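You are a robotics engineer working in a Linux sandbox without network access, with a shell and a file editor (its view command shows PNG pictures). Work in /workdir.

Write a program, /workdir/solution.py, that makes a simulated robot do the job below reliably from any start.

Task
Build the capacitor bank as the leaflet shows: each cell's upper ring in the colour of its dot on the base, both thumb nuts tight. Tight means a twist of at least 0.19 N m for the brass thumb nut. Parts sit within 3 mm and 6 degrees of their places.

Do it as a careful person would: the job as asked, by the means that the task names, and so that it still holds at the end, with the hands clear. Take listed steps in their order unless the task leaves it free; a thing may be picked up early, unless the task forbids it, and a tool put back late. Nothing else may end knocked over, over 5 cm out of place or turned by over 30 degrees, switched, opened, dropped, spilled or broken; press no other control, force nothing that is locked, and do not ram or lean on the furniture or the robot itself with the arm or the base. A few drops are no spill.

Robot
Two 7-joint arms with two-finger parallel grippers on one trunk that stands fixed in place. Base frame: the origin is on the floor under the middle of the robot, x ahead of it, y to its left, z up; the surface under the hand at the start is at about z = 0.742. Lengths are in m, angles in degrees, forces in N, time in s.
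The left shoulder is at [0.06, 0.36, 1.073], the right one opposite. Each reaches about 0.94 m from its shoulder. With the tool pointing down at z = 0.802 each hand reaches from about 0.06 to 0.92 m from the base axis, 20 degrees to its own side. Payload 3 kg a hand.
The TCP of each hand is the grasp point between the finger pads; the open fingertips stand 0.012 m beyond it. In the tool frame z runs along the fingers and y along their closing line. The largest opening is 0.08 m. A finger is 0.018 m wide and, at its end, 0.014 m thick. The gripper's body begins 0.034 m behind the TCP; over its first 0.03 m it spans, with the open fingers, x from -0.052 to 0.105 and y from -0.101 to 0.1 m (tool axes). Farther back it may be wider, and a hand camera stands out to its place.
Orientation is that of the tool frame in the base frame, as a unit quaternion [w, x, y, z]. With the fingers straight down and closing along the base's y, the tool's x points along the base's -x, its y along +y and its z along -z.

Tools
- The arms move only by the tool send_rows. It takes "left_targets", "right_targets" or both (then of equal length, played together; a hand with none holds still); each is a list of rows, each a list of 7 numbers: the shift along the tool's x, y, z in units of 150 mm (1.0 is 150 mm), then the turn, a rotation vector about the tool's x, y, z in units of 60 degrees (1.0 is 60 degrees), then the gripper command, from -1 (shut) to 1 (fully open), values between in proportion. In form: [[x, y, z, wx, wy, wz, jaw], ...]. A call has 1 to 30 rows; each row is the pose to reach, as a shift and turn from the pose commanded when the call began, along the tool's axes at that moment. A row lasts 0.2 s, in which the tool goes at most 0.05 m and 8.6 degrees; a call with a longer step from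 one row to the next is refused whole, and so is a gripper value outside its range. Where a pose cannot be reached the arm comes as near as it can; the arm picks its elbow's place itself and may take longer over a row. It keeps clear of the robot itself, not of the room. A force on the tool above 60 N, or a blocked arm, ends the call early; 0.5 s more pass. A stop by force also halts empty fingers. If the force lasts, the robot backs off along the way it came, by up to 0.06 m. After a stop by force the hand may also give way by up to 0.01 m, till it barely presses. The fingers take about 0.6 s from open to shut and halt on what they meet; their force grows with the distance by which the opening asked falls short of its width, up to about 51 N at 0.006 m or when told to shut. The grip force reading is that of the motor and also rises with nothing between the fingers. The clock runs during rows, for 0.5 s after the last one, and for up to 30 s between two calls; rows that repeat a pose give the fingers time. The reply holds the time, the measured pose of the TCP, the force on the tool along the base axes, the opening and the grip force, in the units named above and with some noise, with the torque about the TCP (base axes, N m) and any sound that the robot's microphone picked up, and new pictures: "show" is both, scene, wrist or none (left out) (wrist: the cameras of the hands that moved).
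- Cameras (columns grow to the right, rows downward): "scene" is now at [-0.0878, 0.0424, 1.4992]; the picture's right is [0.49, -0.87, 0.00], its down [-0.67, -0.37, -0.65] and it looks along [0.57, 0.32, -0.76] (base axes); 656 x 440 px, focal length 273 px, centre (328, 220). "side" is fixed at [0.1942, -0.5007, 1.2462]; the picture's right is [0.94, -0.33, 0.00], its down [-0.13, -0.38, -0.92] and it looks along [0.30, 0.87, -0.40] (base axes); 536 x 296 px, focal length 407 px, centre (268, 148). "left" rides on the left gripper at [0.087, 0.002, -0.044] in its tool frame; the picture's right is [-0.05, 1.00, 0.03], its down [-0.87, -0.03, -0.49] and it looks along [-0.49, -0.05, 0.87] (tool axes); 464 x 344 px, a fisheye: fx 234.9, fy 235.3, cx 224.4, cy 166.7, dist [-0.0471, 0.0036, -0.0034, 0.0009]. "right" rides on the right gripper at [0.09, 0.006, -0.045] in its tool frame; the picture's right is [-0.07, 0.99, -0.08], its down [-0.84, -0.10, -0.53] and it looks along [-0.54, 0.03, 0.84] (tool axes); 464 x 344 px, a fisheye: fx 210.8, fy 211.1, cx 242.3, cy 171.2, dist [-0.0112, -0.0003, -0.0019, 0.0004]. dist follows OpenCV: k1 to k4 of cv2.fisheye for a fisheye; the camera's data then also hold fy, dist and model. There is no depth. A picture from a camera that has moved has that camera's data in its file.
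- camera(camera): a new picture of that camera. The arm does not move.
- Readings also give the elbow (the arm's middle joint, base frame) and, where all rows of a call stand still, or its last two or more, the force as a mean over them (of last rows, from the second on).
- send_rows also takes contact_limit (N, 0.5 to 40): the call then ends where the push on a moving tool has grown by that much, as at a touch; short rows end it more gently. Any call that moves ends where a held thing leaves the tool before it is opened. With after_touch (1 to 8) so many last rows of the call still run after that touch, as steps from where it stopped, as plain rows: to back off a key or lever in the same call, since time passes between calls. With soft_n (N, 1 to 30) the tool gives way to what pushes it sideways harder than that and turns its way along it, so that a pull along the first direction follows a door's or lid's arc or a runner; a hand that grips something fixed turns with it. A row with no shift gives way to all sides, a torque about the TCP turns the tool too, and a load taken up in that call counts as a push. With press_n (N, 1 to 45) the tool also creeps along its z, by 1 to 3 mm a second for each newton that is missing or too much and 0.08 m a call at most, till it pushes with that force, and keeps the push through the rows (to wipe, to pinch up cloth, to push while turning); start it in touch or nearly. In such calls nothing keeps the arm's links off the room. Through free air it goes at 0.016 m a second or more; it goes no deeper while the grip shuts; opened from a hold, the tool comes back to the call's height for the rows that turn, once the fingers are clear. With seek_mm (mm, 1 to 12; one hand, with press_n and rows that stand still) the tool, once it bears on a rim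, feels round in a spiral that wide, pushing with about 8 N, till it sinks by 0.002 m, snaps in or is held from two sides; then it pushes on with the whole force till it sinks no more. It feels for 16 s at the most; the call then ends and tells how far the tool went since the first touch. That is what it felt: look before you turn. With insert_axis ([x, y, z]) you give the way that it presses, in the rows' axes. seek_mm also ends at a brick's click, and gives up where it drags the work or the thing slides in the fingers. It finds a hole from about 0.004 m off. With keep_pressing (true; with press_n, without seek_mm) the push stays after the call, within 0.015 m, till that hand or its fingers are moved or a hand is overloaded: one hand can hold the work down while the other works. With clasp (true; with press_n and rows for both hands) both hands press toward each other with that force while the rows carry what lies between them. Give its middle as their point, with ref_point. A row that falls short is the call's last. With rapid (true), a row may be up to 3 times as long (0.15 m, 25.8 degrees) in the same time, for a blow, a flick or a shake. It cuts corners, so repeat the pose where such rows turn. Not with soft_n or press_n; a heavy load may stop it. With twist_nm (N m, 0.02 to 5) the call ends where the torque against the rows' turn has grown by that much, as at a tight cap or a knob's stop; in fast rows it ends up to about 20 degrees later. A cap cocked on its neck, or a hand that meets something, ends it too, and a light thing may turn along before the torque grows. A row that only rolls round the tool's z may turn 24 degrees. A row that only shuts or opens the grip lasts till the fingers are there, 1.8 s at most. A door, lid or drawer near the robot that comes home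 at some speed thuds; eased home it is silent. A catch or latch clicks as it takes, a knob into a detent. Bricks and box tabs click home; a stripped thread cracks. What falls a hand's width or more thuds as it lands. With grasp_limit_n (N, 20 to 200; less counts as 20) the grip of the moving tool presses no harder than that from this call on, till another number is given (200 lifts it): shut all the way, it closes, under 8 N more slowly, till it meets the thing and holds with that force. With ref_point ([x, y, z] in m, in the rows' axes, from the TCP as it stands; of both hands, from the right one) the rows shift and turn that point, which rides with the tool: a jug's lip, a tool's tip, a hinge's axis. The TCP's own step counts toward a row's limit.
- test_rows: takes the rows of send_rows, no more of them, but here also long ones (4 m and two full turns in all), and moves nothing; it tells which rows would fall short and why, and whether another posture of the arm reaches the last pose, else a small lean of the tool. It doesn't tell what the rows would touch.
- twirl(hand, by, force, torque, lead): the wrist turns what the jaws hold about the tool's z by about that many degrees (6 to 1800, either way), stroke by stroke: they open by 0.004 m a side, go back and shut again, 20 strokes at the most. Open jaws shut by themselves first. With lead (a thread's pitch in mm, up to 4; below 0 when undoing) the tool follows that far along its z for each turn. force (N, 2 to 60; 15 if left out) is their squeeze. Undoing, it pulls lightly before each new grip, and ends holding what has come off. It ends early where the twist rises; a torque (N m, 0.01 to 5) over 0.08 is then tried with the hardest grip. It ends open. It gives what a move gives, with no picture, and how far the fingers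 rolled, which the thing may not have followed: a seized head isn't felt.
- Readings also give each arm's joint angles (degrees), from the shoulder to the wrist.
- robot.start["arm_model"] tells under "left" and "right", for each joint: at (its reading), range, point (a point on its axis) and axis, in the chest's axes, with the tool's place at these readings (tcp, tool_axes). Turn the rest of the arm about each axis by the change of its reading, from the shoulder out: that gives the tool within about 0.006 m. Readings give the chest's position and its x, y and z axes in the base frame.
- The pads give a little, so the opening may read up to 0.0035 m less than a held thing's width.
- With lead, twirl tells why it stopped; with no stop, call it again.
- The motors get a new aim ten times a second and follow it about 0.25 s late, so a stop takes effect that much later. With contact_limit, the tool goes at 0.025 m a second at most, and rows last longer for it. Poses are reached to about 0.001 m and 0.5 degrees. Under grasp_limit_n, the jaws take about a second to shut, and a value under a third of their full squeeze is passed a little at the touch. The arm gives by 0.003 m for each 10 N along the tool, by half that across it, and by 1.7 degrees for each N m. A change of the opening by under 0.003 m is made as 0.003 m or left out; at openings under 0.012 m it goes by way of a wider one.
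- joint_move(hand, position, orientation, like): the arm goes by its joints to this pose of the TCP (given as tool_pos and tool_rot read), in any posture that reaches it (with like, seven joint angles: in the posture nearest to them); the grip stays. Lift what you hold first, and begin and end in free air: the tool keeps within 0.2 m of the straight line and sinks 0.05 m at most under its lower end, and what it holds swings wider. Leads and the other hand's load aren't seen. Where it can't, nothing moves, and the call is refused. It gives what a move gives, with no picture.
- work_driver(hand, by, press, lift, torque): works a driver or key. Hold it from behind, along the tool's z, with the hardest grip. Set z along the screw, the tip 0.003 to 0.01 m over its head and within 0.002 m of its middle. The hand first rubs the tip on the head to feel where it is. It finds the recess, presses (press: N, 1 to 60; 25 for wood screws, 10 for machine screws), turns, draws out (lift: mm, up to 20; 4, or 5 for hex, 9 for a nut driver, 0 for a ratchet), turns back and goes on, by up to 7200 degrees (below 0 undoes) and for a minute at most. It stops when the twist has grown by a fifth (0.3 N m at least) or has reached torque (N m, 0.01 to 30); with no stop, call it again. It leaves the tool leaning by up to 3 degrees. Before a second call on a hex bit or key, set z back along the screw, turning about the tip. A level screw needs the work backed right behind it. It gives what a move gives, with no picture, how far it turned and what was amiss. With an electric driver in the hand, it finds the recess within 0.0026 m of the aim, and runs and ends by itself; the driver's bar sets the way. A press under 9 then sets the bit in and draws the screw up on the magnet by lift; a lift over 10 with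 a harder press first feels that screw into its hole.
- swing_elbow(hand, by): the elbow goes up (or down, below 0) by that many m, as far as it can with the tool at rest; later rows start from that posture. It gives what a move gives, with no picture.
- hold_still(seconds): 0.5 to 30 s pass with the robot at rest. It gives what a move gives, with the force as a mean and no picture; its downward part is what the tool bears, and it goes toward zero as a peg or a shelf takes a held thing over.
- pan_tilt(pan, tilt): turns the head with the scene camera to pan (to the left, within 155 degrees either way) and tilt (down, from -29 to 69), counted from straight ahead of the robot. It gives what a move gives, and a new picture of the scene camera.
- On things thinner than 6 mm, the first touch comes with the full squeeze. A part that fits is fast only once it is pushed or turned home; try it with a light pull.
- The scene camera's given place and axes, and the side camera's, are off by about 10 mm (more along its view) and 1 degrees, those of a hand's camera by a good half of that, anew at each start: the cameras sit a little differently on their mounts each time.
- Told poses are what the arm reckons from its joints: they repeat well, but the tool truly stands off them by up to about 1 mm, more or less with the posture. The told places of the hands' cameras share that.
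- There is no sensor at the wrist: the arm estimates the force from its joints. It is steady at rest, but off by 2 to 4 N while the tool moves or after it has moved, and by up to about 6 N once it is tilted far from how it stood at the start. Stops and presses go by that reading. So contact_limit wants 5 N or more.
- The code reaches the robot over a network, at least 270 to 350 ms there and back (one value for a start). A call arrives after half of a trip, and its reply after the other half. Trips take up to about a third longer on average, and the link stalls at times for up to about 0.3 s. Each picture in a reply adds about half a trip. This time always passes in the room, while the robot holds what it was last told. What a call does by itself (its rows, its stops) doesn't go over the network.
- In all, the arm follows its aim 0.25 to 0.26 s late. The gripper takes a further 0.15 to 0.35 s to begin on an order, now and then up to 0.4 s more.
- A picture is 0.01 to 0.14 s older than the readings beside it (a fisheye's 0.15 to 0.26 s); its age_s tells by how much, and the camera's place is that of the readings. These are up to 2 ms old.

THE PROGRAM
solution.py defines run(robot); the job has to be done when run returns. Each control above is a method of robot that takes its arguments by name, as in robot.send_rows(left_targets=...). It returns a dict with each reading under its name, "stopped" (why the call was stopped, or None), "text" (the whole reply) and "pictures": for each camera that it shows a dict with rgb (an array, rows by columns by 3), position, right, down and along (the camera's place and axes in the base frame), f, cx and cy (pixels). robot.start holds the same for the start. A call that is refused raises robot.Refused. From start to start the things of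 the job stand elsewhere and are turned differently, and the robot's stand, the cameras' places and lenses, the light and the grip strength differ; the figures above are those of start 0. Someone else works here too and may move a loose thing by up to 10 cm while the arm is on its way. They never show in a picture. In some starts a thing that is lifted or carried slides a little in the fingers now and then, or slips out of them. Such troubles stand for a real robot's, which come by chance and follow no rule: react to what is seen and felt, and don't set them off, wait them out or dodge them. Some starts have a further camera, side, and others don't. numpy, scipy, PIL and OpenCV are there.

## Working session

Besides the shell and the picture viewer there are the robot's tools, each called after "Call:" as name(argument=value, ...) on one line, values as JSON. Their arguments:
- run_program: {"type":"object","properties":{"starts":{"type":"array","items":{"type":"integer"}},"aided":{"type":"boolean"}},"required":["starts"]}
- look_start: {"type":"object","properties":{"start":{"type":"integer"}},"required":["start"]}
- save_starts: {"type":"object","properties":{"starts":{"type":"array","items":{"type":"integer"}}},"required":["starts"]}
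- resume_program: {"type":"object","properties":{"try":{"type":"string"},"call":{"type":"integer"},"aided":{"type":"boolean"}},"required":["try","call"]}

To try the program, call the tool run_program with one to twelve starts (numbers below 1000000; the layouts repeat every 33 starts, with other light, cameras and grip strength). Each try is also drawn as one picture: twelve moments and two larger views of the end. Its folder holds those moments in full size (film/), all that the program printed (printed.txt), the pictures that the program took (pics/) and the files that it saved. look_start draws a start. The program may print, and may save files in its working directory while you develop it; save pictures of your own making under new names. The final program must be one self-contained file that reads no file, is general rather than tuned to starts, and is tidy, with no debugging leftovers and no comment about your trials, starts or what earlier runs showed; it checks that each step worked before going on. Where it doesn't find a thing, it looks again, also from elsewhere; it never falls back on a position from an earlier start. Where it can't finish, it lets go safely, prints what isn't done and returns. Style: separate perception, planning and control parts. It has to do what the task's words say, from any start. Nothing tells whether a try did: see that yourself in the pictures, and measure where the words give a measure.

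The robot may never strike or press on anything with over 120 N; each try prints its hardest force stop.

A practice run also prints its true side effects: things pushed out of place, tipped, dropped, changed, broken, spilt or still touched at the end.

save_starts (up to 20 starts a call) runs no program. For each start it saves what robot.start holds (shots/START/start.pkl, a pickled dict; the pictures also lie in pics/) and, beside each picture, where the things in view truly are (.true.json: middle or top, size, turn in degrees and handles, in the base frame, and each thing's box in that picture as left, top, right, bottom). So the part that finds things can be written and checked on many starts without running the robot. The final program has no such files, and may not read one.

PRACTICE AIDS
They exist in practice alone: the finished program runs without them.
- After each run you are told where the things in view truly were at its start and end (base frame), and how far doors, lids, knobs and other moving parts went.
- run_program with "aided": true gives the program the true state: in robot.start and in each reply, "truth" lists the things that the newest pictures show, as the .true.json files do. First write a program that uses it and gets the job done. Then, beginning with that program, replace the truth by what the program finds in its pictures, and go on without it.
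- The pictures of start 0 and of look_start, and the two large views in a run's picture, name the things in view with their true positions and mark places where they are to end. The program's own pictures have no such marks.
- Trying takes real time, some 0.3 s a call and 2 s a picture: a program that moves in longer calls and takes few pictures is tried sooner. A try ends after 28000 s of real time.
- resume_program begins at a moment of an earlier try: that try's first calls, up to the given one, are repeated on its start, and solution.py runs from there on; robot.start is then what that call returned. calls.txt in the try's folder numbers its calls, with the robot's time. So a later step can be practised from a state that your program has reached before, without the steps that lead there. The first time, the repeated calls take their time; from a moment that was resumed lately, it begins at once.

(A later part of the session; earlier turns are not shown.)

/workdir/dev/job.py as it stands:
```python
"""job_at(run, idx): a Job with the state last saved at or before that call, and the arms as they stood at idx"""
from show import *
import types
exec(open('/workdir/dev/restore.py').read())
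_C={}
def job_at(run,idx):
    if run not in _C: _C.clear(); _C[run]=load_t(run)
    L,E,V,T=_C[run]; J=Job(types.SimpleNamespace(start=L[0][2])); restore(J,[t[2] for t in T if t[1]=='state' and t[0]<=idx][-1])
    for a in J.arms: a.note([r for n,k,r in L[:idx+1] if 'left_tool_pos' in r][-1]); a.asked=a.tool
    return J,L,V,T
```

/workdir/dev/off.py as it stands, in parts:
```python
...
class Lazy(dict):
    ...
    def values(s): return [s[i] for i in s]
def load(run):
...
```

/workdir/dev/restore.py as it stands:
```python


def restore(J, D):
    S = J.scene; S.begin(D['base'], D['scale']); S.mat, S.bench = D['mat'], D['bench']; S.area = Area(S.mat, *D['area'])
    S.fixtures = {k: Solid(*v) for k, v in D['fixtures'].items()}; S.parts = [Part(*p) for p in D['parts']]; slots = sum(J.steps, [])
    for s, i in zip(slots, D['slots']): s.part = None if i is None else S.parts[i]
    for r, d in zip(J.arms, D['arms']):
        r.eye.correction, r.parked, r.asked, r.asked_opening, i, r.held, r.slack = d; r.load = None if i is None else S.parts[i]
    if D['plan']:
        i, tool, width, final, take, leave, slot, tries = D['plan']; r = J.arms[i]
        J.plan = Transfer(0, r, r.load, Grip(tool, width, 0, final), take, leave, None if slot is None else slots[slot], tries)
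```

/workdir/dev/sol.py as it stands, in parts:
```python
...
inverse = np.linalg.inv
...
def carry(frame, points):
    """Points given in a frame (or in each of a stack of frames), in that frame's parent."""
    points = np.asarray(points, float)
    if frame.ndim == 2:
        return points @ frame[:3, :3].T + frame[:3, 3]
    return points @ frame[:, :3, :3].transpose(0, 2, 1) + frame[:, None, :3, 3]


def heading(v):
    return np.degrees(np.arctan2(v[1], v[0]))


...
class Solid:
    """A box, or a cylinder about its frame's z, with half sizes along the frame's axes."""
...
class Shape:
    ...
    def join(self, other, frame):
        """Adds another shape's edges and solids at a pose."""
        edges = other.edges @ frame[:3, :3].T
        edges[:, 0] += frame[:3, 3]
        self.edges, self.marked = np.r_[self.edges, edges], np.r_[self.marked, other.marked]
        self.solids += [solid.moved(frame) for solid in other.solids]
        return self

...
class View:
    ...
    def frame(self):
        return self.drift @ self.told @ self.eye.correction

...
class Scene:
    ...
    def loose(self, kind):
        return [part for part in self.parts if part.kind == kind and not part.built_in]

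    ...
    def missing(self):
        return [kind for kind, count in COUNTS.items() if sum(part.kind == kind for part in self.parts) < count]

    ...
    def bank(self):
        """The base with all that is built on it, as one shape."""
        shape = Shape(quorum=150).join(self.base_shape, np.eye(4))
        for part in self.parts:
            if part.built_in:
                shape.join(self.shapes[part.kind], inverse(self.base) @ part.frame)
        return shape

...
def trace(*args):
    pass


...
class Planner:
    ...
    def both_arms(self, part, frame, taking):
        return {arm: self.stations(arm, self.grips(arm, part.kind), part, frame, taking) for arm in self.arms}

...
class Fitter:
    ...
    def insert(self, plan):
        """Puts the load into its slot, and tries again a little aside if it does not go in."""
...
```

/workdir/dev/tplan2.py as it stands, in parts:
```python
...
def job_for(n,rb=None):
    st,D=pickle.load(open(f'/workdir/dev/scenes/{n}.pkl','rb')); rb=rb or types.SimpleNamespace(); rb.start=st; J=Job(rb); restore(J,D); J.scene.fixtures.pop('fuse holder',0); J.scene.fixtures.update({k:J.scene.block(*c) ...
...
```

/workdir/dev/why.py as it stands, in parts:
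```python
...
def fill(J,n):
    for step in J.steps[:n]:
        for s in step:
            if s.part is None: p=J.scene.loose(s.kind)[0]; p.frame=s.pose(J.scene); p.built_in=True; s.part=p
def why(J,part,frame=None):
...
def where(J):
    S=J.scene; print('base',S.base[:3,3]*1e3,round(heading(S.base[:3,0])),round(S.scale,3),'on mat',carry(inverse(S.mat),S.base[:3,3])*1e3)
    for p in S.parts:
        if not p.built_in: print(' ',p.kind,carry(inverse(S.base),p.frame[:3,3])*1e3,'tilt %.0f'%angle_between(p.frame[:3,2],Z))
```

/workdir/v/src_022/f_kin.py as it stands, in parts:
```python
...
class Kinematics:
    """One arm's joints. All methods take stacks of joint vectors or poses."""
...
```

View /workdir/v/m.png

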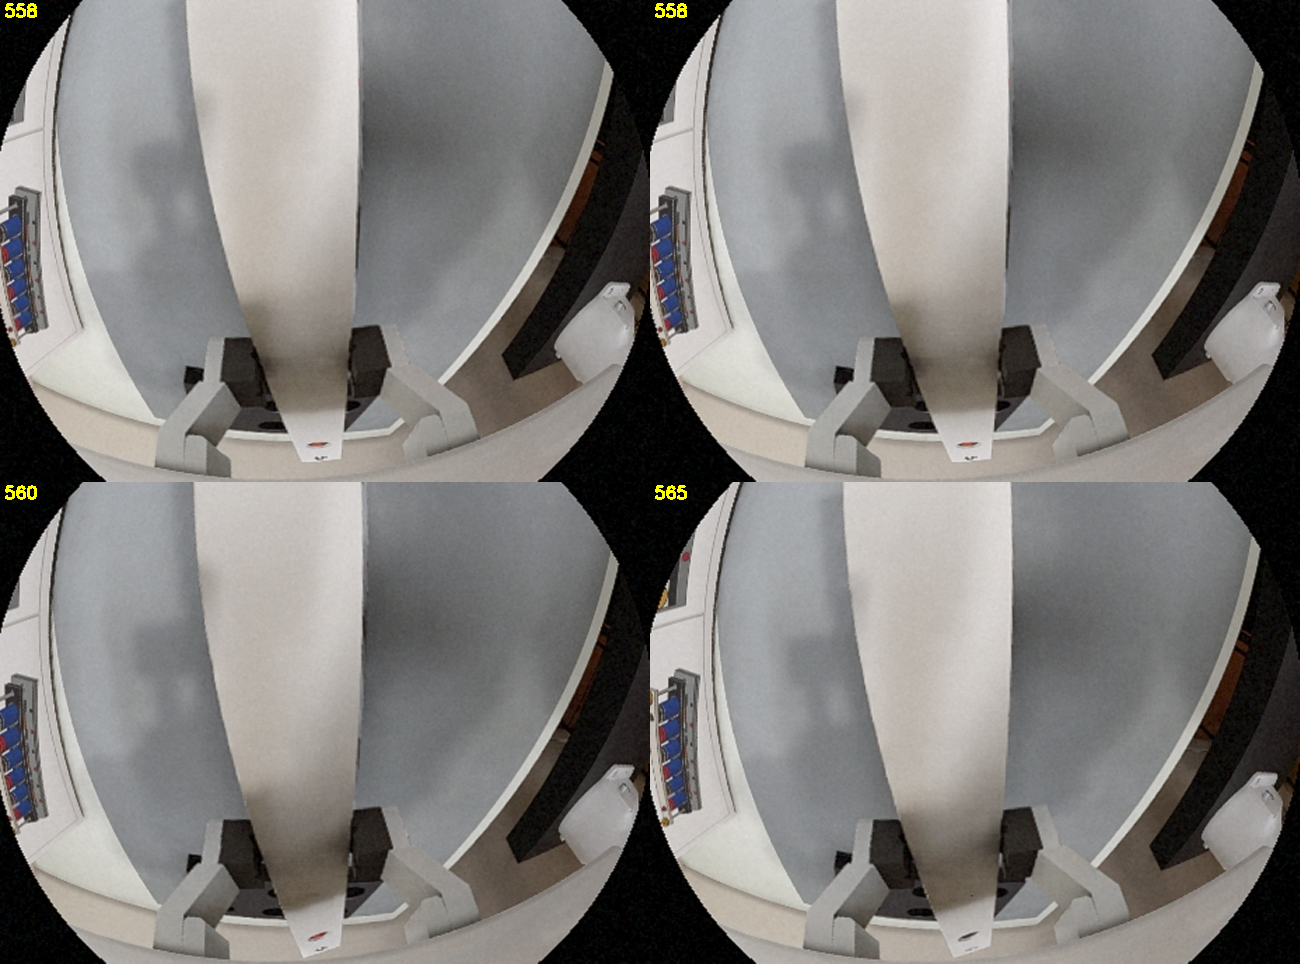

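```bash
cd /workdir; export OMP_NUM_THREADS=1 OPENBLAS_NUM_THREADS=1
python3 - <<'E'
import pickle
L=pickle.load(open('/workdir/runs/024_start71/log.pkl','rb'))
print(L[559][2]['text'][860:]); print(L[564][2]['stopped'])
E
cat dev/tplan2.py; cat > dev/stuck.py <<'E'
"""stuck.py run kind : why is there no plan at the end of that run"""
import sys; sys.path.insert(0,'/workdir/dev')
from job import *
from why import why,where
if __name__=='__main__':
  for run,kind in zip(sys.argv[1::2],sys.argv[2::2]):
    J,L,V,T=job_at(run,10**6); print('==',run); where(J); S=J.scene
    for k in ('leaflet','tray','board'):
        if k in S.fixtures: s=S.fixtures[k]; print(k,carry(inverse(S.base),s.frame[:3,3])*1e3,np.array(s.half)*1e3,round(heading((inverse(S.base)@s.frame)[:3,0]),1))
    for p in S.loose(kind): print(p.frame[:3,3]*1e3); why(J,p)
E
python3 dev/stuck.py 024_start93 cell 024_start76 nut; grep -v '~' runs/023_start60/out.txt | grep -A1 'hand: cell' | cut -c1-130;  grep -v '~' runs/024_start93/out.txt | grep -A2 'hand: cell' | cut -c1-130
```

```text
d in row 11 (right hand): the force on the tool passed its limit at 152 N (the readings are from after the stop); the commanded pose is now the measured one
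stopped in row 9 (right hand): the force on the tool changed by as much as was asked; the commanded pose now lies on the row's line, as far along as the tool got
"""tplan2.py layouts.. : plans the whole job on saved scenes"""
import sys; sys.path.insert(0,'/workdir/dev')
from job import *
import time
def job_for(n,rb=None):
    st,D=pickle.load(open(f'/workdir/dev/scenes/{n}.pkl','rb')); rb=rb or types.SimpleNamespace(); rb.start=st; J=Job(rb); restore(J,D); J.scene.fixtures.pop('fuse holder',0); J.scene.fixtures.update({k:J.scene.block(*c) for k,c in FURNITURE.items()}); return J
def play(J,until=None):
    out=[]
    try:
      for step in J.steps[:until]:
        for _ in range(16):
            slots=[s for s in step if s.part is None]
            if not slots: break
            p=J.next_transfer(slots)
            if p.cost>3 or not p.slot: out.append('%s%s:%.0f(%.0f/%.0f)'%(p.arm.side[0].upper(),(p.slot.name[:2]+p.slot.name[-1]) if p.slot else '>'+p.part.kind[:2]+(('E%.0f'%(p.grip.width/J.scene.unit)) if not p.grip.final else '')+('!' if p.part.kind!=slots[0].kind and slots[0].kind=='cell' else ''),p.cost,angle_between(p.take[:3,2],-Z),angle_between(p.leave[:3,2],-Z)))
            p.part.frame=p.leave@inverse(p.grip.tool)
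            if p.tries:
                a=angle_between(p.part.frame[:3,2],Z); t,h=min(STANCES[p.part.kind],key=lambda s:abs(s[0]-a)); f=p.part.frame
                p.part.frame=pose([*f[:2,3],J.scene.bench+h*J.scene.unit],turn(unit(np.cross(Z,f[:3,2])),t-a)@f[:3,:3])
            if p.slot: p.slot.part=p.part; p.part.built_in=True
            if p.slot and p.slot.name=='lower link 2': J.scene.move_base(shifted(J.scene.base,J.planner.base_shift()))
            for a in J.arms: a.parked=a is not p.arm
        else: raise Trouble('LOOP')
      if until is None: out+=['%s%d'%((k:=J.planner.stroke(s)).arm.side[0],k.sweep) for s in J.steps[-1]]
    except Trouble as e: out.append('**'+str(e))
    return ' '.join(out)
if __name__=='__main__':
    for n in sys.argv[1:]: t=time.time(); o=play(job_for(n)); print(n,'%ds'%(time.time()-t),o,flush=True)
== 024_start93
base [672.3  50.3 762.3] -101 1.042 on mat [ 2.9 26.2 14.6]
  bar [  16.8 -185.9  -10.4] tilt 0
  cell [-335.   150.5    3.6] tilt 90
  link [ 302.8 -105.9    2.6] tilt 0
  link [275.1 -49.5   2.9] tilt 0
  nut [ 244.5 -183.    -7.8] tilt 0
  black post [119.7  72.5  -3.1] tilt 0
  nut [381.3 -94.9  -7.8] tilt 0
  red post [256.7 208.6  -3.1] tilt 0
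leaflet [-96.2 274.1  78.9] [214.  154.1  80. ] 7.3
tray [-269.9  -34.9   -3.6] [107.8  69.3  11.5] 108.1
board [255.4  -3.  -12.8] [135.  20.  10.] -66.1
[884.  350.4 765.9]
left 2752 reach 937 (95.4) fing 23 (4.5) palm 0 (-7.5) 
left 26 reach 6 (2.5) fing 6 (20.9) palm 0 (-10.2) 
left 520 reach 120 (43.2) fing 10 (4.9) palm 0 (-7.4) 
right 2752 reach 0 (-155.8) 
right 26 reach 0 (-239.3) 
right 520 reach 0 (-203.4) 
== 024_start76
base [707.  196.7 752.5] -87 1.013 on mat [ 9.9 25.5 14.2]
  nut [181.5 145.9  -7.6] tilt 0
leaflet [ 29.4 321.6  79.3] [214.  154.1  80. ] 14.2
tray [-267.2    9.9   -4.2] [104.8  67.4  11.1] 77.0
board [228.9 -48.4 -13.9] [135.  20.  10.] 89.8
[863.2  23.9 744.9]
left 468 reach 60 (19.4) fing 42 (6.4) palm 12 (24.8) gap 12 (14.0) ik 12 (1.0) links 0 (-10.1) 
right 468 reach 3 (1.0) fing 0 (-3.9) 
left hand: cell to a free spot
   [186] t=354 cost 6.5 at [517.48 321.05 766.24] tilt 5/11 grip [-1.99  0.   -0.17]
--
right hand: cell to cell 3
   [200] t=423 cost 3.9 at [557.47 -12.23 766.24] tilt 27/65 grip [1.81 0.   0.85]
--
left hand: cell to a free spot
   [226] t=506 cost 20.6 at [666.15 449.96 766.24] tilt 20/0 grip [  0.   -21.36   0.  ]
--
left hand: cell to a free spot
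   [250] t=584 cost 20.6 at [883.71 350.31 766.24] tilt 10/0 grip [ 0.   21.36  0.  ]
--
left hand: cell to a free spot
   [272] t=654 cost 21.6 at [905.55 350.49 766.24] tilt 15/15 grip [ 6.76  0.   28.85]
--
left hand: cell to cell 5
   [287] t=725 cost 4.4 at [556.98 -12.68 766.24] tilt 27/65 grip [ 1.81  0.   17.49]
--
left hand: cell to cell 2
   [313] t=794 cost 0.4 at [685.49 357.67 792.39] tilt 0/0 grip [  0.    0.  -20.8]
--
left hand: cell to cell 4
   [337] t=858 cost 0.4 at [768.42 294.92 792.63] tilt 0/0 grip [  0.    0.  -20.8]
--
left hand: cell to cell 6
   [364] t=936 cost 0.6 at [619.42 276.58 793.2 ] tilt 5/5 grip [  0.17   0.   -29.03]
right hand: cell to a free spot
   [211] t=412 cost 6.3 at [517.4  321.31 765.92] tilt 11/11 grip [  1.99   0.   -27.25]
   [218] grip 35.0 36.5 14.0
right hand: cell to cell 5
   [225] t=479 cost 3.4 at [557.99 -13.02 765.92] tilt 27/65 grip [1.81 0.   0.85]
   [232] grip 35.0 36.5 10.0
--
left hand: cell to a free spot
   [250] t=556 cost 14.7 at [666.51 450.47 765.92] tilt 20/0 grip [ 0. -4.  0.]
   [258] grip 73.4 74.5 14.0
right hand: cell to cell 1
   [265] t=628 cost 3.0 at [569.15  76.15 765.92] tilt 45/45 grip [-1.41  0.   18.08]
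   [273] grip 36.0 36.5 14.0
--
right hand: cell to cell 3
   [290] t=689 cost 3.4 at [569.04  74.73 765.92] tilt 45/45 grip [-1.41  0.   28.49]
   [297] grip 35.4 36.5 14.0
--
left hand: cell to cell 2
   [314] t=761 cost 0.8 at [620.36 275.75 792.49] tilt 0/0 grip [  0.     0.   -20.83]
   [322] grip 36.1 36.5 14.0
--
left hand: cell to cell 4
   [339] t=826 cost 0.4 at [685.26 358.26 791.04] tilt 0/0 grip [  0.     0.   -20.83]
   [346] grip 36.4 36.5 14.0
--
left hand: cell to cell 6
   [363] t=885 cost 0.6 at [768.73 295.22 791.17] tilt 5/5 grip [  0.17   0.   -29.07]
   [370] grip 35.8 36.5 14.0
```

```bash
cd /workdir; ls shots/27/pics runs/024_start93/film | head -30; cat dev/mont.py | head -5; python3 dev/mont.py v/m.png 1.3 2 runs/024_start93/pics/000_scene.png runs/024_start76/pics/000_scene.png; ls runs/024_start93/pics | head -80 | tr '\n' ' '
```

```text
runs/024_start93/film:
00_0s.png
01_37s.png
02_59s.png
03_95s.png
04_148s.png
05_189s.png
06_271s.png
07_342s.png
08_507s.png
09_752s.png
10_841s.png
11_992s.png

shots/27/pics:
000_left.json
000_left.png
000_left.true.json
000_right.json
000_right.png
000_right.true.json
000_scene.json
000_scene.png
000_scene.true.json
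000_side.json
000_side.png
000_side.true.json
import sys,cv2,numpy as np,os
# usage: mont.py out scale cols [rot] files...
out,sc,cols=sys.argv[1],float(sys.argv[2]),int(sys.argv[3]); fs=sys.argv[4:]
rot=False; crop=None
if fs[0]=='rot': rot=True; fs=fs[1:]
000_left.json 000_left.png 000_right.json 000_right.png 000_scene.json 000_scene.png 000_side.json 000_side.png 005_left.json 005_left.png 008_left.json 008_left.png 012_left.json 012_left.png 016_left.json 016_left.png 019_left.json 019_left.png 023_left.json 023_left.png 027_left.json 027_left.png 030_left.json 030_left.png 034_left.json 034_left.png 037_left.json 037_left.png 042_left.json 042_left.png 045_left.json 045_left.png 049_left.json 049_left.png 053_left.json 053_left.png 059_right.json 059_right.png 062_right.json 062_right.png 066_right.json 066_right.png 069_right.json 069_right.png 073_right.json 073_right.png 077_right.json 077_right.png 080_right.json 080_right.png 084_right.json 084_right.png 088_right.json 088_right.png 091_right.json 091_right.png 095_right.json 095_right.png 099_right.json 099_right.png 104_right.json 104_right.png 108_right.json 108_right.png 111_right.json 111_right.png 116_right.json 116_right.png 118_right.json 118_right.png 121_right.json 121_right.png 124_right.json 124_right.png 130_right.json 130_right.png 133_right.json 133_right.png 137_right.json 137_right.png 
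```

View /workdir/runs/024_start93/film.png

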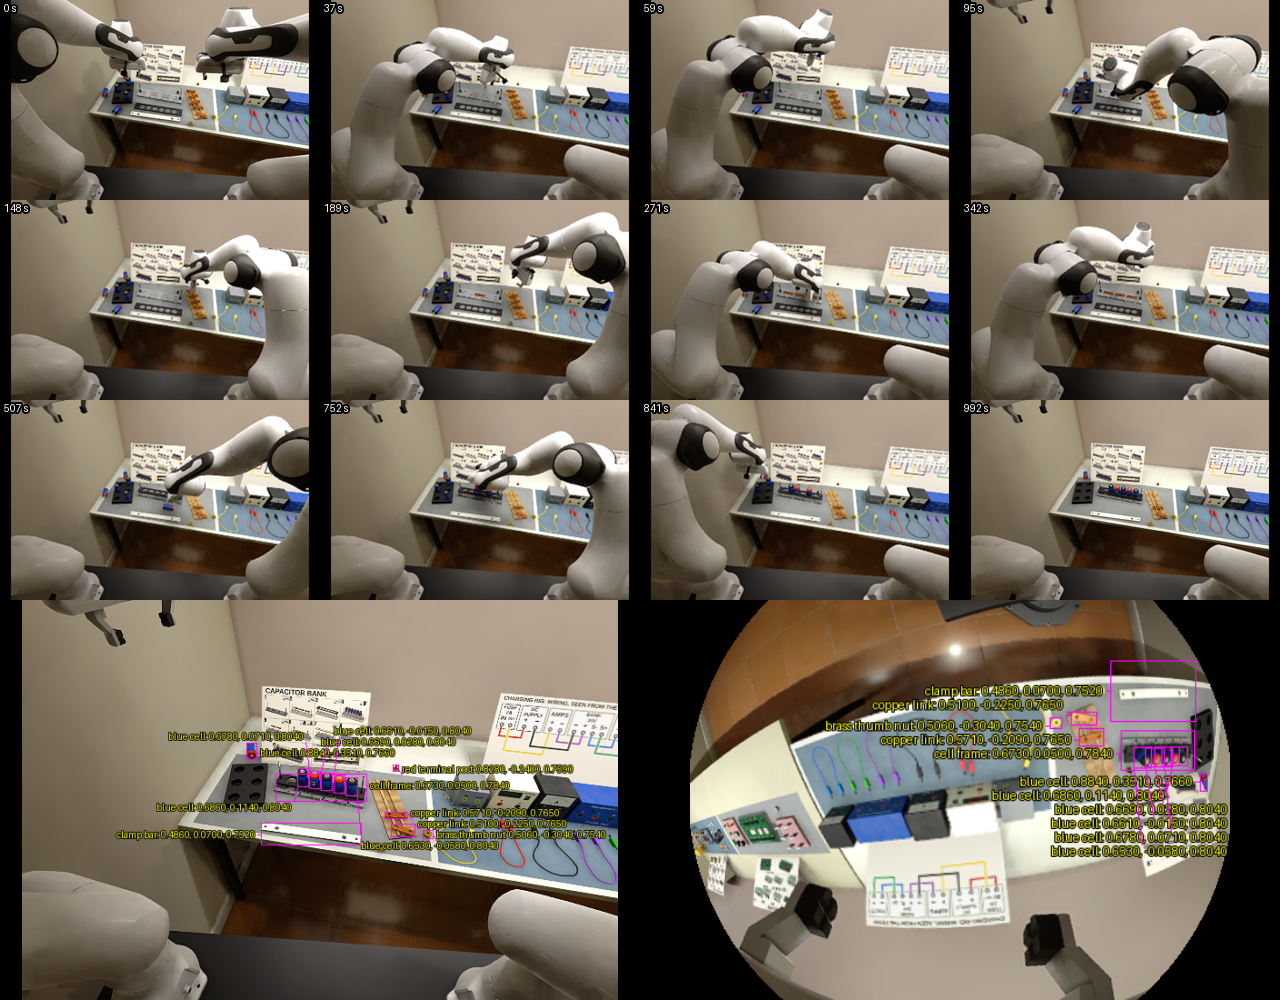

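```bash
cd /workdir; export OMP_NUM_THREADS=1 OPENBLAS_NUM_THREADS=1; cat src/f_kin.py; cat > dev/margin.py <<'E'
"""margin.py layouts: cost of taking each lying cell (standing ones gone), as found / bench 12 mm lower, higher / obstacles 6 mm fatter"""
from why import *
for n in sys.argv[1:]:
    J=job_for(n); S=J.scene; fill(J,2); P=J.planner; out=[]
    S.parts=[p for p in S.parts if p.kind!='cell' or abs(p.frame[2,2])<.5]
    def cost(p):
        st=P.both_arms(p,p.frame,True); return min((s.costs+[g.cost for g in s.grips]).min() for s in st.values())
    for p in S.loose('cell'):
        c=[cost(p)]
        if c[0]>4:
            for dz in (.012,-.012):
                old=[a.kinematics for a in J.arms]
                for a in J.arms: a.kinematics=Kinematics(a.robot.start['arm_model'][a.side],np.array(a.robot.start['chest position'])+dz*Z)
                c.append(cost(p))
                for a,k in zip(J.arms,old): a.kinematics=k
            old=dict(S.fixtures)
            for k,m in (('leaflet',.006),('wall',.002)): S.fixtures[k]=Solid(old[k].frame,np.array(old[k].half)+m)
            c.append(cost(p)); S.fixtures=old
        out.append('/'.join('%.0f'%x for x in c))
    print(n,round(S.bench*1e3),' '.join(out),flush=True)
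E
(python3 dev/margin.py $(seq 0 2 32) > v/margin0.txt 2>&1 &); timeout 560 python3 dev/margin.py $(seq 1 2 32) > v/margin1.txt 2>&1; sort -n v/margin0.txt v/margin1.txt
```

```text
# ======================================================================================
# Planning: reach and clearance
# ======================================================================================

# Nearer than this to the ends of its joints' ranges, the arm would swing its elbow out.
JOINT_MARGINS = np.array([(2, -2), (2, -2), (2, -2), (22, -6), (2, -2), (2, -2), (6, -6)])


class Kinematics:
    """One arm's joints. All methods take stacks of joint vectors or poses."""

    def __init__(self, model, chest):
        self.rest = np.radians(model["at"])
        self.low, self.high = np.radians(np.array(model["range"]) + JOINT_MARGINS).T
        self.points, self.axes = np.array(model["point"]) + chest, unit(np.array(model["axis"]))
        self.tool = pose(np.array(model["tcp"]) + chest, Rotation.from_matrix(np.array(model["tool_axes"]).T).as_matrix())
        self.shoulder, self.sense = self.points[0], np.sign(self.axes[0, 2])
        self.wrist = carry(inverse(self.tool), self.points[5])
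        self.span = length(self.forward(self.low[None])[1][0, 5] - self.shoulder)

    def forward(self, joints):
        """The tool's poses, and a point and the direction of each joint's axis."""
        frames, points, axes = np.tile(np.eye(4), (len(joints), 1, 1)), [], []
        for point, axis, change in zip(self.points, self.axes, (joints - self.rest).T[:, :, None, None]):
            points.append(frames[:, :3, :3] @ point + frames[:, :3, 3])
            axes.append(frames[:, :3, :3] @ axis)
            cross = np.cross(np.eye(3), axis)
            frames[:, :3, :3] = frames[:, :3, :3] @ (np.eye(3) + np.sin(change) * cross + (1 - np.cos(change)) * (cross @ cross))
            frames[:, :3, 3] = points[-1] - frames[:, :3, :3] @ point
        return frames @ self.tool, np.stack(points, 1), np.stack(axes, 1)

    def plain_posture(self, tools):
        """Elbow up, the arm pointing at the tool and the wrist turned to suit it."""
        bearing = np.arctan2(*(tools[:, :2, 3] - self.shoulder[:2]).T[::-1])
        upright = tools[:, :3, :3] @ TOOL_DOWN
        yaw = np.arctan2(upright[:, 1, 0] - upright[:, 0, 1], upright[:, 0, 0] + upright[:, 1, 1])
        middle = (self.low[6] + self.high[6]) / 2
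        joints = np.tile(np.radians([0, 30, 0, 110, 0, 40, 0]), (len(tools), 1))
        joints[:, 0] = self.sense * bearing
        joints[:, 6] = (self.sense * (bearing - yaw) - middle + np.pi) % (2 * np.pi) - np.pi + middle
        return joints

    def shortfall(self, tools):
        """By how much the stretched arm is too short for each tool pose, however the wrist is turned."""
        shoulder = carry(inverse(tools), [self.shoulder])[:, 0]
        return np.hypot(length(shoulder[:, :2], axis=1) - length(self.wrist[:2]), shoulder[:, 2] - self.wrist[2]) - self.span

    def solve(self, tools, seed=None, rounds=60):
        """Joint vectors for the tool poses, and which of them reach their pose."""
        joints = self.plain_posture(tools) if seed is None else np.broadcast_to(seed, (len(tools), 7))
        joints, within = np.clip(joints, self.low, self.high), self.shortfall(tools) < 0
        busy = np.flatnonzero(within)
        for _ in range(rounds):
            if not len(busy):
                break
            now, points, axes = self.forward(joints[busy])
            swing = Rotation.from_matrix(tools[busy, :3, :3] @ now[:, :3, :3].transpose(0, 2, 1)).as_rotvec()
            error = np.c_[tools[busy, :3, 3] - now[:, :3, 3], 0.3 * swing]
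            slopes = np.concatenate([np.cross(axes, now[:, None, :3, 3] - points), 0.3 * axes], axis=2)
            room = np.minimum(joints[busy] - self.low, self.high - joints[busy])
            eased = slopes * np.clip(room / 0.35, 0.05, 1)[..., None]
            step = (eased @ np.linalg.solve(slopes.transpose(0, 2, 1) @ eased + 1e-5 * np.eye(6), error[..., None]))[..., 0]
            step /= np.maximum(1, np.abs(step).max(1, keepdims=True) / 0.25)
            joints[busy] = np.clip(joints[busy] + step, self.low, self.high)
            busy = busy[length(error, axis=1) > 0.2 * MM]
        return joints, within & ~np.isin(np.arange(len(tools)), busy)

    def spare(self, joints):
        """Degrees left to the nearest joint limit."""
        return np.degrees(np.minimum(joints - self.low, self.high - joints).min(-1))

    def link_balls(self, joints):
        """The arm from elbow to wrist as balls: their centres for each joint vector, and radii."""
        tools, points, axes = self.forward(joints)
        elbow, wrist, head, along = points[:, 3], points[:, 5], points[:, 6], tools[:, :3, 2]
        head = head + along * np.sum((wrist - head) * along, axis=1, keepdims=True)
        forearm = wrist + axes[:, 4] * np.sum((elbow - wrist) * axes[:, 4], axis=1, keepdims=True)
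        bulge = 0.075 * self.sense * axes[:, 5]
        balls = [(head - 0.035 * along, 0.05), (head, 0.05), (wrist, 0.058), (wrist + bulge / 2, 0.058),
                 (elbow + 0.05 * axes[:, 3], 0.07), (elbow - 0.05 * axes[:, 3], 0.07), (points[:, 2], 0.07)]
        balls += [(wrist + share * (forearm - wrist), 0.062) for share in (0.55, 0.7, 0.85)]
        balls += [(wrist + share * (forearm - wrist) + (1 - share) * bulge, 0.055) for share in (0, 0.14, 0.28, 0.42)]
        return np.stack([centre for centre, _ in balls], 1), np.array([radius for _, radius in balls])


AMPLE = 0.04


def ball_clearance(solids, centres, radii):
    """For each set of balls, its least distance to the solids, capped at AMPLE."""
    least = np.full(len(centres), AMPLE)
    for solid in solids:
        least = np.minimum(least, (solid.distance(centres) - radii).min(1))
    return least


def clearance(solids, frames, balls):
    """The least distance to the solids of a body made of balls, at each of a stack of poses."""
    least = np.full(len(frames), AMPLE)
    _, groups = np.unique(np.floor(balls[:, :3] / 0.04), axis=0, return_inverse=True)
    clusters = [balls[groups.ravel() == k] for k in range(groups.max() + 1)]
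    middles = np.array([cluster[:, :3].mean(0) for cluster in clusters])
    radii = np.array([(length(c[:, :3] - m, axis=1) + c[:, 3]).max() for c, m in zip(clusters, middles)])
    middles = carry(frames, middles)
    for solid in solids:
        bounds = solid.distance(middles) - radii
        for k in np.flatnonzero((bounds < least[:, None]).any(0)):
            near = np.flatnonzero((bounds[:, k] < least) & (least > -5 * MM))
            if len(near):
                exact = solid.distance(carry(frames[near], clusters[k][:, :3])) - clusters[k][:, 3]
                least[near] = np.minimum(least[near], exact.min(1))
    return least


0 743 1 0 3
1 731 2 1 0
2 739 1 3 0
3 741 0 9/9/9/10 3
4 738 0 15/15/15/15 2
5 745 0 2 0
6 746 0 3 3
7 746 0 1 11/34/11/11
8 747 3 0 3
9 734 0 3 1
10 739 3 0 2
11 740 1 5/5/5/5 1
12 744 3 3 0
13 735 5/5/4/13 1 0
14 731 1 3
15 743 0 1
16 750 2 0 0
17 748 2 2
18 740 1 3 0
19 731 0 2 4
20 749 3 0 0
21 747 2 1 0
22 743 0 0 0
23 743 2 1 2
24 743 3 0 1
25 746 1 0 1
26 739 1 0 0
27 748 0 11/11/11/inf 5/5/5/5
28 745 0 2 inf/inf/inf/inf
29 749 0 3 4
31 744 3 0 0
```

```bash
cd /workdir; export OMP_NUM_THREADS=1 OPENBLAS_NUM_THREADS=1; tail -2 v/margin0.txt; cp -r src v/src_024; grep -v '~' runs/023_start94/out.txt | grep -A1 'hand: cell' | cut -c1-130 | head -20; cat > /tmp/a.py <<'E'
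import sys; sys.path.insert(0,'/workdir/dev')
from why import *
J=job_for(28); fill(J,2); where(J)
for p in J.scene.loose('cell'):
    if abs(p.frame[2,2])<.5: print(p.frame[:3,3]*1e3); why(J,p)
for n in (14,15,17): print(n,job_for(n).scene.missing())
for J in (job_for(27),job_at('023_start60',200)[0],job_at('024_start93',200)[0]):
    S=J.scene; s=S.fixtures['leaflet']; print(carry(inverse(S.mat)@s.frame,[[-s.half[0],-s.half[1],s.half[2]],[s.half[0],-s.half[1],s.half[2]]])*1e3)
E
python3 /tmp/a.py; cat dev/ed.py
```

```text
30 738 0 3 3
32 738 7/7/7/8 1 0
left hand: cell to cell 5
   [189] t=364 cost 2.6 at [642.72 312.66 762.47] tilt 35/55 grip [-1.64  0.   27.89]
--
left hand: cell to cell 1
   [213] t=435 cost 11.4 at [892.43  70.69 762.47] tilt 35/55 grip [-5.73  0.    4.02]
--
left hand: cell to a free spot
   [241] t=541 cost 17.0 at [759.14 463.47 762.47] tilt 19/25 grip [  8.85   0.54 -22.13]
--
left hand: cell to cell 3
   [255] t=613 cost 2.9 at [682.11 -67.34 762.47] tilt 35/55 grip [-1.64  0.   27.89]
--
left hand: cell to cell 2
   [280] t=676 cost 0.4 at [739.35 290.26 787.2 ] tilt 0/0 grip [  0.     0.   -20.57]
--
left hand: cell to cell 4
   [304] t=739 cost 0.4 at [810.13 365.62 787.9 ] tilt 0/0 grip [  0.     0.   -20.57]
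--
left hand: cell to cell 6
   [328] t=801 cost 0.8 at [887.44 297.01 787.93] tilt 15/15 grip [  0.52   0.   -28.67]
base [816.7  63.4 759.6] -94 1.028 on mat [ 9.2 25.1 14.4]
  bar [ -18.3 -180.5  -10.3] tilt 0
  cell [-236.6   53.    29.9] tilt 180
  cell [-234.7 -191.9    3.6] tilt 90
  cell [-299.5  -28.8   29.4] tilt 180
  cell [-393.8  -86.6    3.6] tilt 90
  cell [-218.6  -94.3   30.6] tilt 180
  cell [-11.6  74.3   3.6] tilt 90
  link [ 261.6 -158.5    1.5] tilt 0
  link [237.2 -11.3   1.5] tilt 0
  nut [ 277.9 -202.8   -7.7] tilt 0
  black post [363.7 -19.6  -3.1] tilt 0
  red post [329.8  86.2  -3.1] tilt 0
  nut [ 344.1 -174.4   -7.7] tilt 0
[642.4 311.5 763.2]
left 2752 reach 2610 (293.0) fing 882 (14.2) palm 199 (29.7) gap 199 (14.0) ik 199 (1.0) links 158 (37.0) up 158 (1.0) 
left 26 reach 24 (302.3) fing 24 (24.9) palm 15 (38.5) gap 15 (14.0) ik 9 (1.0) links 9 (37.0) up 9 (1.0) 
left 520 reach 484 (286.5) fing 196 (11.3) palm 139 (38.5) gap 139 (14.0) ik 123 (1.0) links 106 (37.0) up 105 (1.0) 
right 2752 reach 328 (31.3) fing 104 (10.0) palm 29 (18.8) gap 29 (14.0) ik 14 (1.0) links 14 (37.0) up 14 (1.0) 
right 26 reach 0 (-33.7) 
right 520 reach 0 (-5.0) 
[759.  462.5 763.2]
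left 2752 reach 1937 (191.4) fing 506 (14.2) palm 1 (0.1) gap 1 (14.0) ik 1 (1.0) links 1 (37.0) up 1 (1.0) 
left 26 reach 18 (189.9) fing 14 (15.0) palm 0 (-0.3) 
left 520 reach 374 (176.5) fing 84 (11.3) palm 4 (7.3) gap 4 (14.0) ik 4 (1.0) links 4 (37.0) up 4 (1.0) 
right 2752 reach 0 (-167.0) 
right 26 reach 0 (-159.8) 
right 520 reach 0 (-175.0) 
[891.7  69.5 763.2]
left 2752 reach 392 (40.0) fing 4 (0.1) palm 0 (-6.6) 
left 26 reach 0 (-40.1) 
left 520 reach 0 (-4.7) 
right 2752 reach 0 (-26.9) 
right 26 reach 0 (-22.0) 
right 520 reach 0 (-38.0) 
14 ['cell']
15 ['cell']
17 []
[[-267.3  144.1   -0. ]
 [ 151.6  175.3   -0. ]]
[[-263.3  144.4    0. ]
 [ 151.6  175.3    0. ]]
[[-279.5  146.9    0. ]
 [ 147.7  173.     0. ]]
class F:
    def __init__(s,name): s.p='/workdir/src/'+name+'.py'; s.t=open(s.p).read()
    def r(s,a,b):
        assert s.t.count(a)==1,(s.t.count(a),a); s.t=s.t.replace(a,b); return s.w()
    def cut(s,a,b,new):
        i=s.t.index(a); j=s.t.index(b,i+1) if b else len(s.t); s.t=s.t[:i]+new+s.t[j:]; return s.w()
    def w(s): open(s.p,'w').write(s.t); return s
```

```bash
cd /workdir; export OMP_NUM_THREADS=1 OPENBLAS_NUM_THREADS=1; cat > /tmp/a.py <<'E'
import sys,glob,pickle; sys.path.insert(0,'/workdir/dev')
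from sol import *
np.set_printoptions(precision=0,suppress=True)
R={}
for r in sorted(glob.glob('/workdir/runs/02[0234]_*')+glob.glob('/workdir/runs/019_*')):
    T=pickle.load(open(r+'/trace.pkl','rb')); D=[t[2] for t in T if t[1]=='state']
    if not D: continue
    D=D[0]; f,h,_,_=D['fixtures']['leaflet']; e=carry(inverse(D['mat'])@f,[[-h[0],-h[1],h[2]],[h[0],-h[1],h[2]]])*1e3
    R.setdefault(int(r.split('start')[1])%33,[]).append('%.0f (%.0f,%.0f %.0f,%.0f)'%(h[0]*1e3,*e[:,:2].ravel()))
for k in sorted(R): print(k,' | '.join(R[k]))
E
python3 /tmp/a.py
```

```text
0 208 (-244,185 172,211)
1 234 (-262,221 203,166) | 240 (-258,220 218,164)
2 220 (-168,164 271,196) | 222 (-172,163 271,196)
3 230 (-192,178 268,192)
4 226 (-220,142 232,142) | 226 (-220,142 232,142)
5 216 (-166,222 261,155) | 216 (-166,219 261,155)
6 222 (-164,150 280,162) | 208 (-152,154 264,160) | 210 (-152,154 268,160)
7 206 (-231,249 172,167) | 180 (-232,244 122,177)
8 226 (-224,163 228,169) | 224 (-212,163 236,169)
9 228 (-216,189 240,195) | 230 (-220,191 240,197)
10 212 (-132,155 280,252) | 214 (-132,153 283,257)
11 212 (-114,147 302,231) | 212 (-118,155 300,223)
12 224 (-164,175 284,161) | 224 (-164,177 284,163)
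13 230 (-212,172 248,198) | 218 (-200,171 236,195)
14 194 (-227,183 160,154) | 166 (-172,179 160,154)
15 204 (-192,152 216,170) | 208 (-200,157 216,168)
16 206 (-168,163 244,176)
17 208 (-252,131 164,143)
18 208 (-197,121 205,229)
19 226 (-157,197 287,113) | 232 (-157,197 299,111)
20 228 (-255,179 199,139)
21 226 (-183,160 266,214)
22 212 (-177,235 240,162) | 216 (-186,234 241,165)
23 210 (-208,148 212,148) | 220 (-220,148 220,148)
24 232 (-168,165 296,191)
25 212 (-244,236 173,157) | 218 (-255,238 173,157)
26 228 (-200,139 256,151)
27 210 (-267,144 152,175) | 208 (-263,144 152,175) | 214 (-279,147 148,173)
28 230 (-192,148 268,176) | 224 (-180,153 268,172)
29 178 (-144,195 212,199) | 200 (-196,198 204,198)
30 208 (-263,207 151,165)
31 224 (-204,157 244,146) | 224 (-204,158 244,145)
32 180 (-76,150 284,140) | 216 (-148,152 284,140)
```

```bash
cd /workdir; cat dev/show.py; sed -n 1,143p src/c_view.py; sed -n 1,99p src/d_fit.py
```

```text
"""show.py run [raw] [crop=l,t,r,b] [k=scale] [c=cols] idx... : pictures of a run with the fits drawn in"""
import sys; sys.path.insert(0,'/workdir/dev')
from dims import *
def load_t(run):
    L,E,V=load(run); T=pickle.load(open(f'/workdir/runs/{run}/trace.pkl','rb'))
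    sc=[t[7] for t in T if t[1] in('see','held')][0]
    T=[t[:7]+(sc,)+t[8:] if t[1]=='base' else t for t in T]
    for t in T:
        if t[1] in('see','base','held') and t[0] in V: V[t[0]].eye.correction=t[8]
    return L,E,V,T
def shape_of(kind,s): return base_shape(s) if kind=='base' else kit_shapes(s)[kind]
if __name__=='__main__':
    run=sys.argv[1]; a=sys.argv[2:]; o=dict(x.split('=') for x in a if '=' in x); L,E,V,T=load_t(run); k=float(o.get('k',1.4)); ims=[]
    l,t_,r,b=map(int,o.get('crop','0,0,464,344').split(','))
    for i in [int(x) for x in a if x.isdigit()]:
        i=min(j for j in V if j>=i); v=V[i]; im=(255*(v.rgb.clip(0,255)/255)**.75).astype(np.uint8)[t_:b,l:r,::-1]; im=cv2.resize(im,None,fx=k,fy=k,interpolation=cv2.INTER_CUBIC)
        for t in T:
            if t[0]==i and t[1] in('see','base','held') and 'raw' not in a:
                sh=shape_of(t[2],t[7]); e,_=sh.facing(carry(inverse(t[4]),v.place)); P=carry(t[4],e[:,0]); P=P[v.shows(P,[Solid(*s) for s in t[5]])]
                for p in (v.project(P)-[l,t_]+.5)*k-.5: cv2.circle(im,tuple(np.rint(p*8).astype(int)),6,{'see':(255,0,255),'base':(0,255,255),'held':(0,255,0)}[t[1]],-1,cv2.LINE_AA,3)
        cv2.putText(im,str(i),(4,16),0,.55,(0,255,255),2); ims.append(im)
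    sheet(ims,min(len(ims),int(o.get('c',2))))
# ======================================================================================
# Perception: cameras
# ======================================================================================

GAMMA = 2.2


def ramp(values, start, end):
    return np.clip((values - start) / (end - start), 0, 1)


def sample(image, pixels, method=cv2.INTER_LINEAR):
    flat = np.asarray(pixels, np.float32).reshape(-1, pixels.shape[-2], 2)
    return cv2.remap(image, flat, None, method).reshape(pixels.shape[:-1] + image.shape[2:])


class View:
    """A picture of a hand's fisheye camera, with the place from which it was taken."""

    def __init__(self, picture, eye, opening):
        axes = np.array([picture[k] for k in ("right", "down", "along")], float).T
        self.told = pose(picture["position"], Rotation.from_matrix(axes).as_matrix())
        self.eye, self.opening = eye, opening
        self.drift = np.eye(4)  # by how much the arm misjudges its pose, where the picture tells that
        self.rgb = self.balanced(picture["rgb"].astype(np.float32))
        self.light = cv2.GaussianBlur(self.rgb ** GAMMA, (0, 0), 0.6)

    @staticmethod
    def balanced(rgb):
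        """Takes the colour cast out: most of what lies under the camera is grey or white."""
        pixels = rgb[:230:3, 70:-70:3].reshape(-1, 3)
        pixels = pixels[(pixels.min(1) > 25) & (pixels.max(1) < 245)]
        if len(pixels) < 100:
            return rgb
        tint = np.log(pixels) - np.log(pixels).mean(1, keepdims=True)
        cast = np.median(tint, axis=0)
        for width in (0.2, 0.1):
            cast = np.average(tint, 0, np.exp(-((tint - cast) ** 2).sum(1) / width ** 2) + 1e-9)
        return rgb * np.exp(-cast).astype(np.float32)

    @cached_property
    def paints(self):
        """For each pixel, how much it looks like each of the PAINTS (0 to 255)."""
        hue, depth, value = cv2.split(cv2.cvtColor(self.light ** (1 / GAMMA), cv2.COLOR_RGB2HSV))
        hue, depth = (hue + 60) % 360 - 60, depth * ramp(value, 0, 25)
        value = value / np.median(value[:230, 70:-70])
        glare = 0.35 * ramp(value, 1.3, 1.8) * ramp(hue, 5, 15) * ramp(hue, 80, 65) * ramp(depth, 0.05, 0.12)
        sheen = 0.2 * ramp(value, 2.2, 1.5) * ramp(depth, 0.2, 0.1)
        maps = [ramp(hue, 203, 215) * ramp(hue, 255, 240) * ramp(depth, 0.25, 0.5),
                ramp(hue, -30, -15) * ramp(hue, 20, 12) * ramp(depth, 0.15, 0.45),
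                np.maximum(ramp(hue, 10, 17) * ramp(hue, 38, 28) * ramp(depth, 0.4, 0.7), glare),
                np.maximum(ramp(hue, 26, 35) * ramp(hue, 64, 50) * ramp(depth, 0.15, 0.6), glare),
                np.maximum(ramp(value, 0.95, 0.45) * ramp(depth, 0.75, 0.45), sheen),
                ramp(value, 1.2, 0.4) * ramp(depth, 0.4, 0.2),
                ramp(value, 0.8, 1.5) * ramp(depth, 0.3, 0.15)]
        return (255 * np.dstack(maps)).astype(np.uint8)

    def paint_at(self, points, paint):
        """How much the points look like a paint (an index, or one for each point), and which are in sight."""
        column, row = np.moveaxis(np.clip(np.rint(self.project(points)), 0, self.eye.size - 1).astype(int), -1, 0)
        return self.paints[row, column, paint] / 255, self.eye.free_sight(round(self.opening, 2))[row, column]

    @property
    def frame(self):
        return self.drift @ self.told @ self.eye.correction

    @property
    def place(self):
        return self.frame[:3, 3]

    @property
    def tool(self):
        return self.drift @ self.told @ inverse(self.eye.told_mount)

    def project(self, points):
        return self.eye.project(carry(inverse(self.frame), points))

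    def colours(self, points):
        return sample(self.rgb, self.project(points))

    def shows(self, points, solids=()):
        """Which points lie in the picture and are hidden neither by the hand nor by the solids."""
        seen = self.eye.shows(carry(inverse(self.tool), points), self.opening)
        for solid in solids:
            seen &= ~solid.hides(self.place, points)
        return seen


class Eye:
    """A hand camera's lens and its mount on the tool, which calibrate() corrects."""

    def __init__(self, picture, tool):
        self.focal = np.array([picture["f"], picture["fy"]])
        self.centre = np.array([picture["cx"], picture["cy"]])
        self.bend = np.r_[np.asarray(picture["dist"])[::-1], 1.0]
        self.size = np.array(picture["rgb"].shape[1::-1])
        self.correction = np.eye(4)
        self.told_mount = inverse(tool) @ View(picture, self, MAX_OPENING).told

    @property
    def mount(self):
        return self.told_mount @ self.correction

    def project(self, points):
        radius = np.sqrt(points[..., :1] ** 2 + points[..., 1:2] ** 2) + 1e-12
        angle = np.minimum(np.arctan2(radius, points[..., 2:]), 1.5)
        return points[..., :2] * (angle * np.polyval(self.bend, angle ** 2) / radius) * self.focal + self.centre

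    def rays(self, pixels):
        flat = (np.asarray(pixels, float) - self.centre) / self.focal
        angle = radius = length(flat, axis=-1, keepdims=True) + 1e-12
        for _ in range(8):
            angle = radius / np.polyval(self.bend, angle ** 2)
        return np.concatenate([flat / radius * np.sin(angle), np.cos(angle)], axis=-1)

    def shows(self, points, opening):
        """Which points, given in the tool's frame, can be seen past the palm and the fingers."""
        local = carry(inverse(self.mount), points)
        pixels = self.project(local)
        seen = ((pixels > 4) & (pixels < self.size - 5)).all(-1) & (angle_between(local, Z) < 59)
        for solid in sight_blockers(opening):
            seen &= ~solid.hides(self.mount[:3, 3], points)
        return seen

    @lru_cache(maxsize=None)
    def free_sight(self, opening):
        """Which pixels look past the hand."""
        pixels = lattice(np.arange(0.5, self.size[1], 2), np.arange(0.5, self.size[0], 2))[..., ::-1]
        return np.kron(self.shows(carry(self.mount, self.rays(pixels)), opening), np.ones((2, 2), bool))


def level_map(view, frame, x_range, y_range, step):
    """The picture redrawn on the x-y plane of a frame: the grid's points and their colours."""
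    points = carry(frame, lattice(np.arange(*x_range, step), np.arange(*y_range, step), [0.0])[:, :, 0])
    return points, view.colours(points)


def peaks(score, size, least, count):
    """Indices of the highest local maxima, best first."""
    found = np.argwhere((score == ndimage.maximum_filter(score, size)) & (score > least))
    return found[np.argsort(-score[tuple(found.T)])][:count]


# ======================================================================================
# Perception: fitting a shape to the edges in pictures
# ======================================================================================

@dataclass
class Match:
    """A shape's edge samples in one view, with the nearest edges of the picture."""
    points: np.ndarray
    across: np.ndarray
    found: np.ndarray
    trust: np.ndarray
    outline: np.ndarray


def match_edges(view, shape, into_camera, reach, screens):
    """Looks for the picture's edges up to reach pixels beside those of the shape."""
    edges, outline = shape.facing(inverse(into_camera)[:3, 3])
    seen = view.shows(carry(view.frame @ into_camera, edges[:, 0]), screens)
    edges, outline = edges[seen], outline[seen]
    if len(edges) < 5:
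        return None
    pixels = view.eye.project(carry(into_camera, edges[:, 0]))
    along = unit(view.eye.project(carry(into_camera, edges[:, 0] + 0.1 * MM * edges[:, 1])) - pixels)
    across, offsets = along @ [[0, 1], [-1, 0]], np.arange(-reach - 1, reach + 1.1, 0.5)
    lines = pixels[:, None] + offsets[:, None] * across[:, None]
    beside = [sample(view.light, lines + side * along[:, None], cv2.INTER_LANCZOS4) for side in (-0.8, 0.8)]
    light, askew = np.mean(beside, 0), length(beside[1] - beside[0], axis=-1)[:, 2:-2] / 1.6
    slope, colours = length(light[:, 2:] - light[:, :-2], axis=-1), np.maximum(light, 0) ** (1 / GAMMA)
    before, here, after = slope[:, :-2], slope[:, 1:-1], slope[:, 2:]
    offsets = offsets[2:-2] + 0.25 * (after - before) / np.maximum(2 * here - before - after, 1e-6)
    contrast = length(colours[:, 3:-1] - colours[:, 1:-3], axis=-1) / (3 + 0.035 * colours[:, 2:-2].mean(-1))
    contrast *= ((here >= before) & (here > after)) * ramp(askew / (here + 1e-6), 0.9, 0.4)
    best = np.arange(len(edges)), np.argmax(contrast / (1.5 + contrast) / (1 + 2 * (offsets / reach) ** 2), axis=1)
    found = (pixels * across).sum(1) + np.clip(offsets[best], -reach - 1, reach + 1)
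    return Match(edges[:, 0], across, found, contrast[best] ** 3 / (1 + contrast[best] ** 3), outline)


def align(shape, views, into_cameras, spread, reaches, screens=()):
    """Finds the values for which the shape's edges fall on those of the pictures.

    into_cameras maps values to the shape's pose in each camera; the values are expected within about
    spread of zero. Returns them, their covariance, and the share of the outline that is borne out.
    """
    values, covariance, support = np.zeros(len(spread)), np.diag(spread ** 2), 0.0
    for reach in reaches:
        matches = [match_edges(view, shape, frame, reach, screens) for view, frame in zip(views, into_cameras(values))]
        if not any(matches):
            return values, covariance, 0.0

        def misses(trial):
            return np.concatenate([(view.eye.project(carry(frame, match.points)) * match.across).sum(1) - match.found
                                   for view, frame, match in zip(views, into_cameras(trial), matches) if match])

        trust = np.concatenate([match.trust for match in matches if match])
        worth = np.concatenate([np.where(match.outline, 1.0, 0.6) for match in matches if match])
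        miss = left = misses(values)
        slopes = np.stack([misses(values + step) - miss for step in np.diag(spread) * 1e-3], 1) * 1e3
        for tolerance in (0.6, 0.4, 0.3, 0.25, 0.25):
            weighted = slopes.T * (2 * trust * worth / (1 + (left / (tolerance * reach)) ** 2) ** 1.5)
            doubt = inverse(weighted @ slopes + np.eye(len(spread)))
            step = -doubt @ (weighted @ miss + values / spread)
            left = miss + slopes @ step
        values, covariance = values + step * spread, doubt * np.outer(spread, spread)
        support = worth @ (trust / (1 + (left / 1.1) ** 6)) / max(worth.sum(), shape.quorum)
    return values, covariance, support


def nudged(frame, values, pivot):
    """The frame, shifted along and turned about the axes of a pivot frame by six values."""
    return pivot @ pose(values[:3], turn(values[3:6], 1)) @ inverse(pivot) @ frame


COARSE, FINE = (9, 7, 5, 4, 3, 2, 2), (4, 3, 2, 2)
LEVEL = np.array([5 * MM, 5 * MM, 0.3 * MM, 0.05, 0.05, 5])
FREE = np.array([5 * MM, 5 * MM, 3 * MM, 5, 5, 5])
SEATED = np.array([MM, MM, 0.03 * MM, 0.02, 0.02, 1])
UPRIGHT = np.array([0.1 * MM, 0.1 * MM, 2 * MM, 0.2, 0.2, 0.01])
GRIPPED = np.array([0.08 * MM, 0.2 * MM, 0.08 * MM, 0.2, 0.3, 0.2])
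DRIFT = np.array([2 * MM, 2 * MM, 0.5 * MM, 0.05, 0.05, 1.6])


def fit(shape, guess, views, spread=LEVEL, reaches=FINE, screens=(), pivot=None):
    """The shape's pose near a guess, and how well the pictures bear it out (0 to 1)."""
    pivot = pose(guess[:3, 3]) if pivot is None else pivot
    cameras = inverse(np.array([view.frame for view in views]))
    values, _, support = align(shape, views, lambda v: cameras @ nudged(guess, v, pivot), spread, reaches, screens)
    return nudged(guess, values, pivot), support


def best_fit(shape, guesses, *how, enough):
    """Fits from one guess after another till one is borne out well enough. Returns the best pose and its support."""
    best = guesses[0], 0.0
    for guess in guesses:
        best = max(best, fit(shape, guess, *how), key=itemgetter(1))
        if best[1] > enough:
            break
    return best
```

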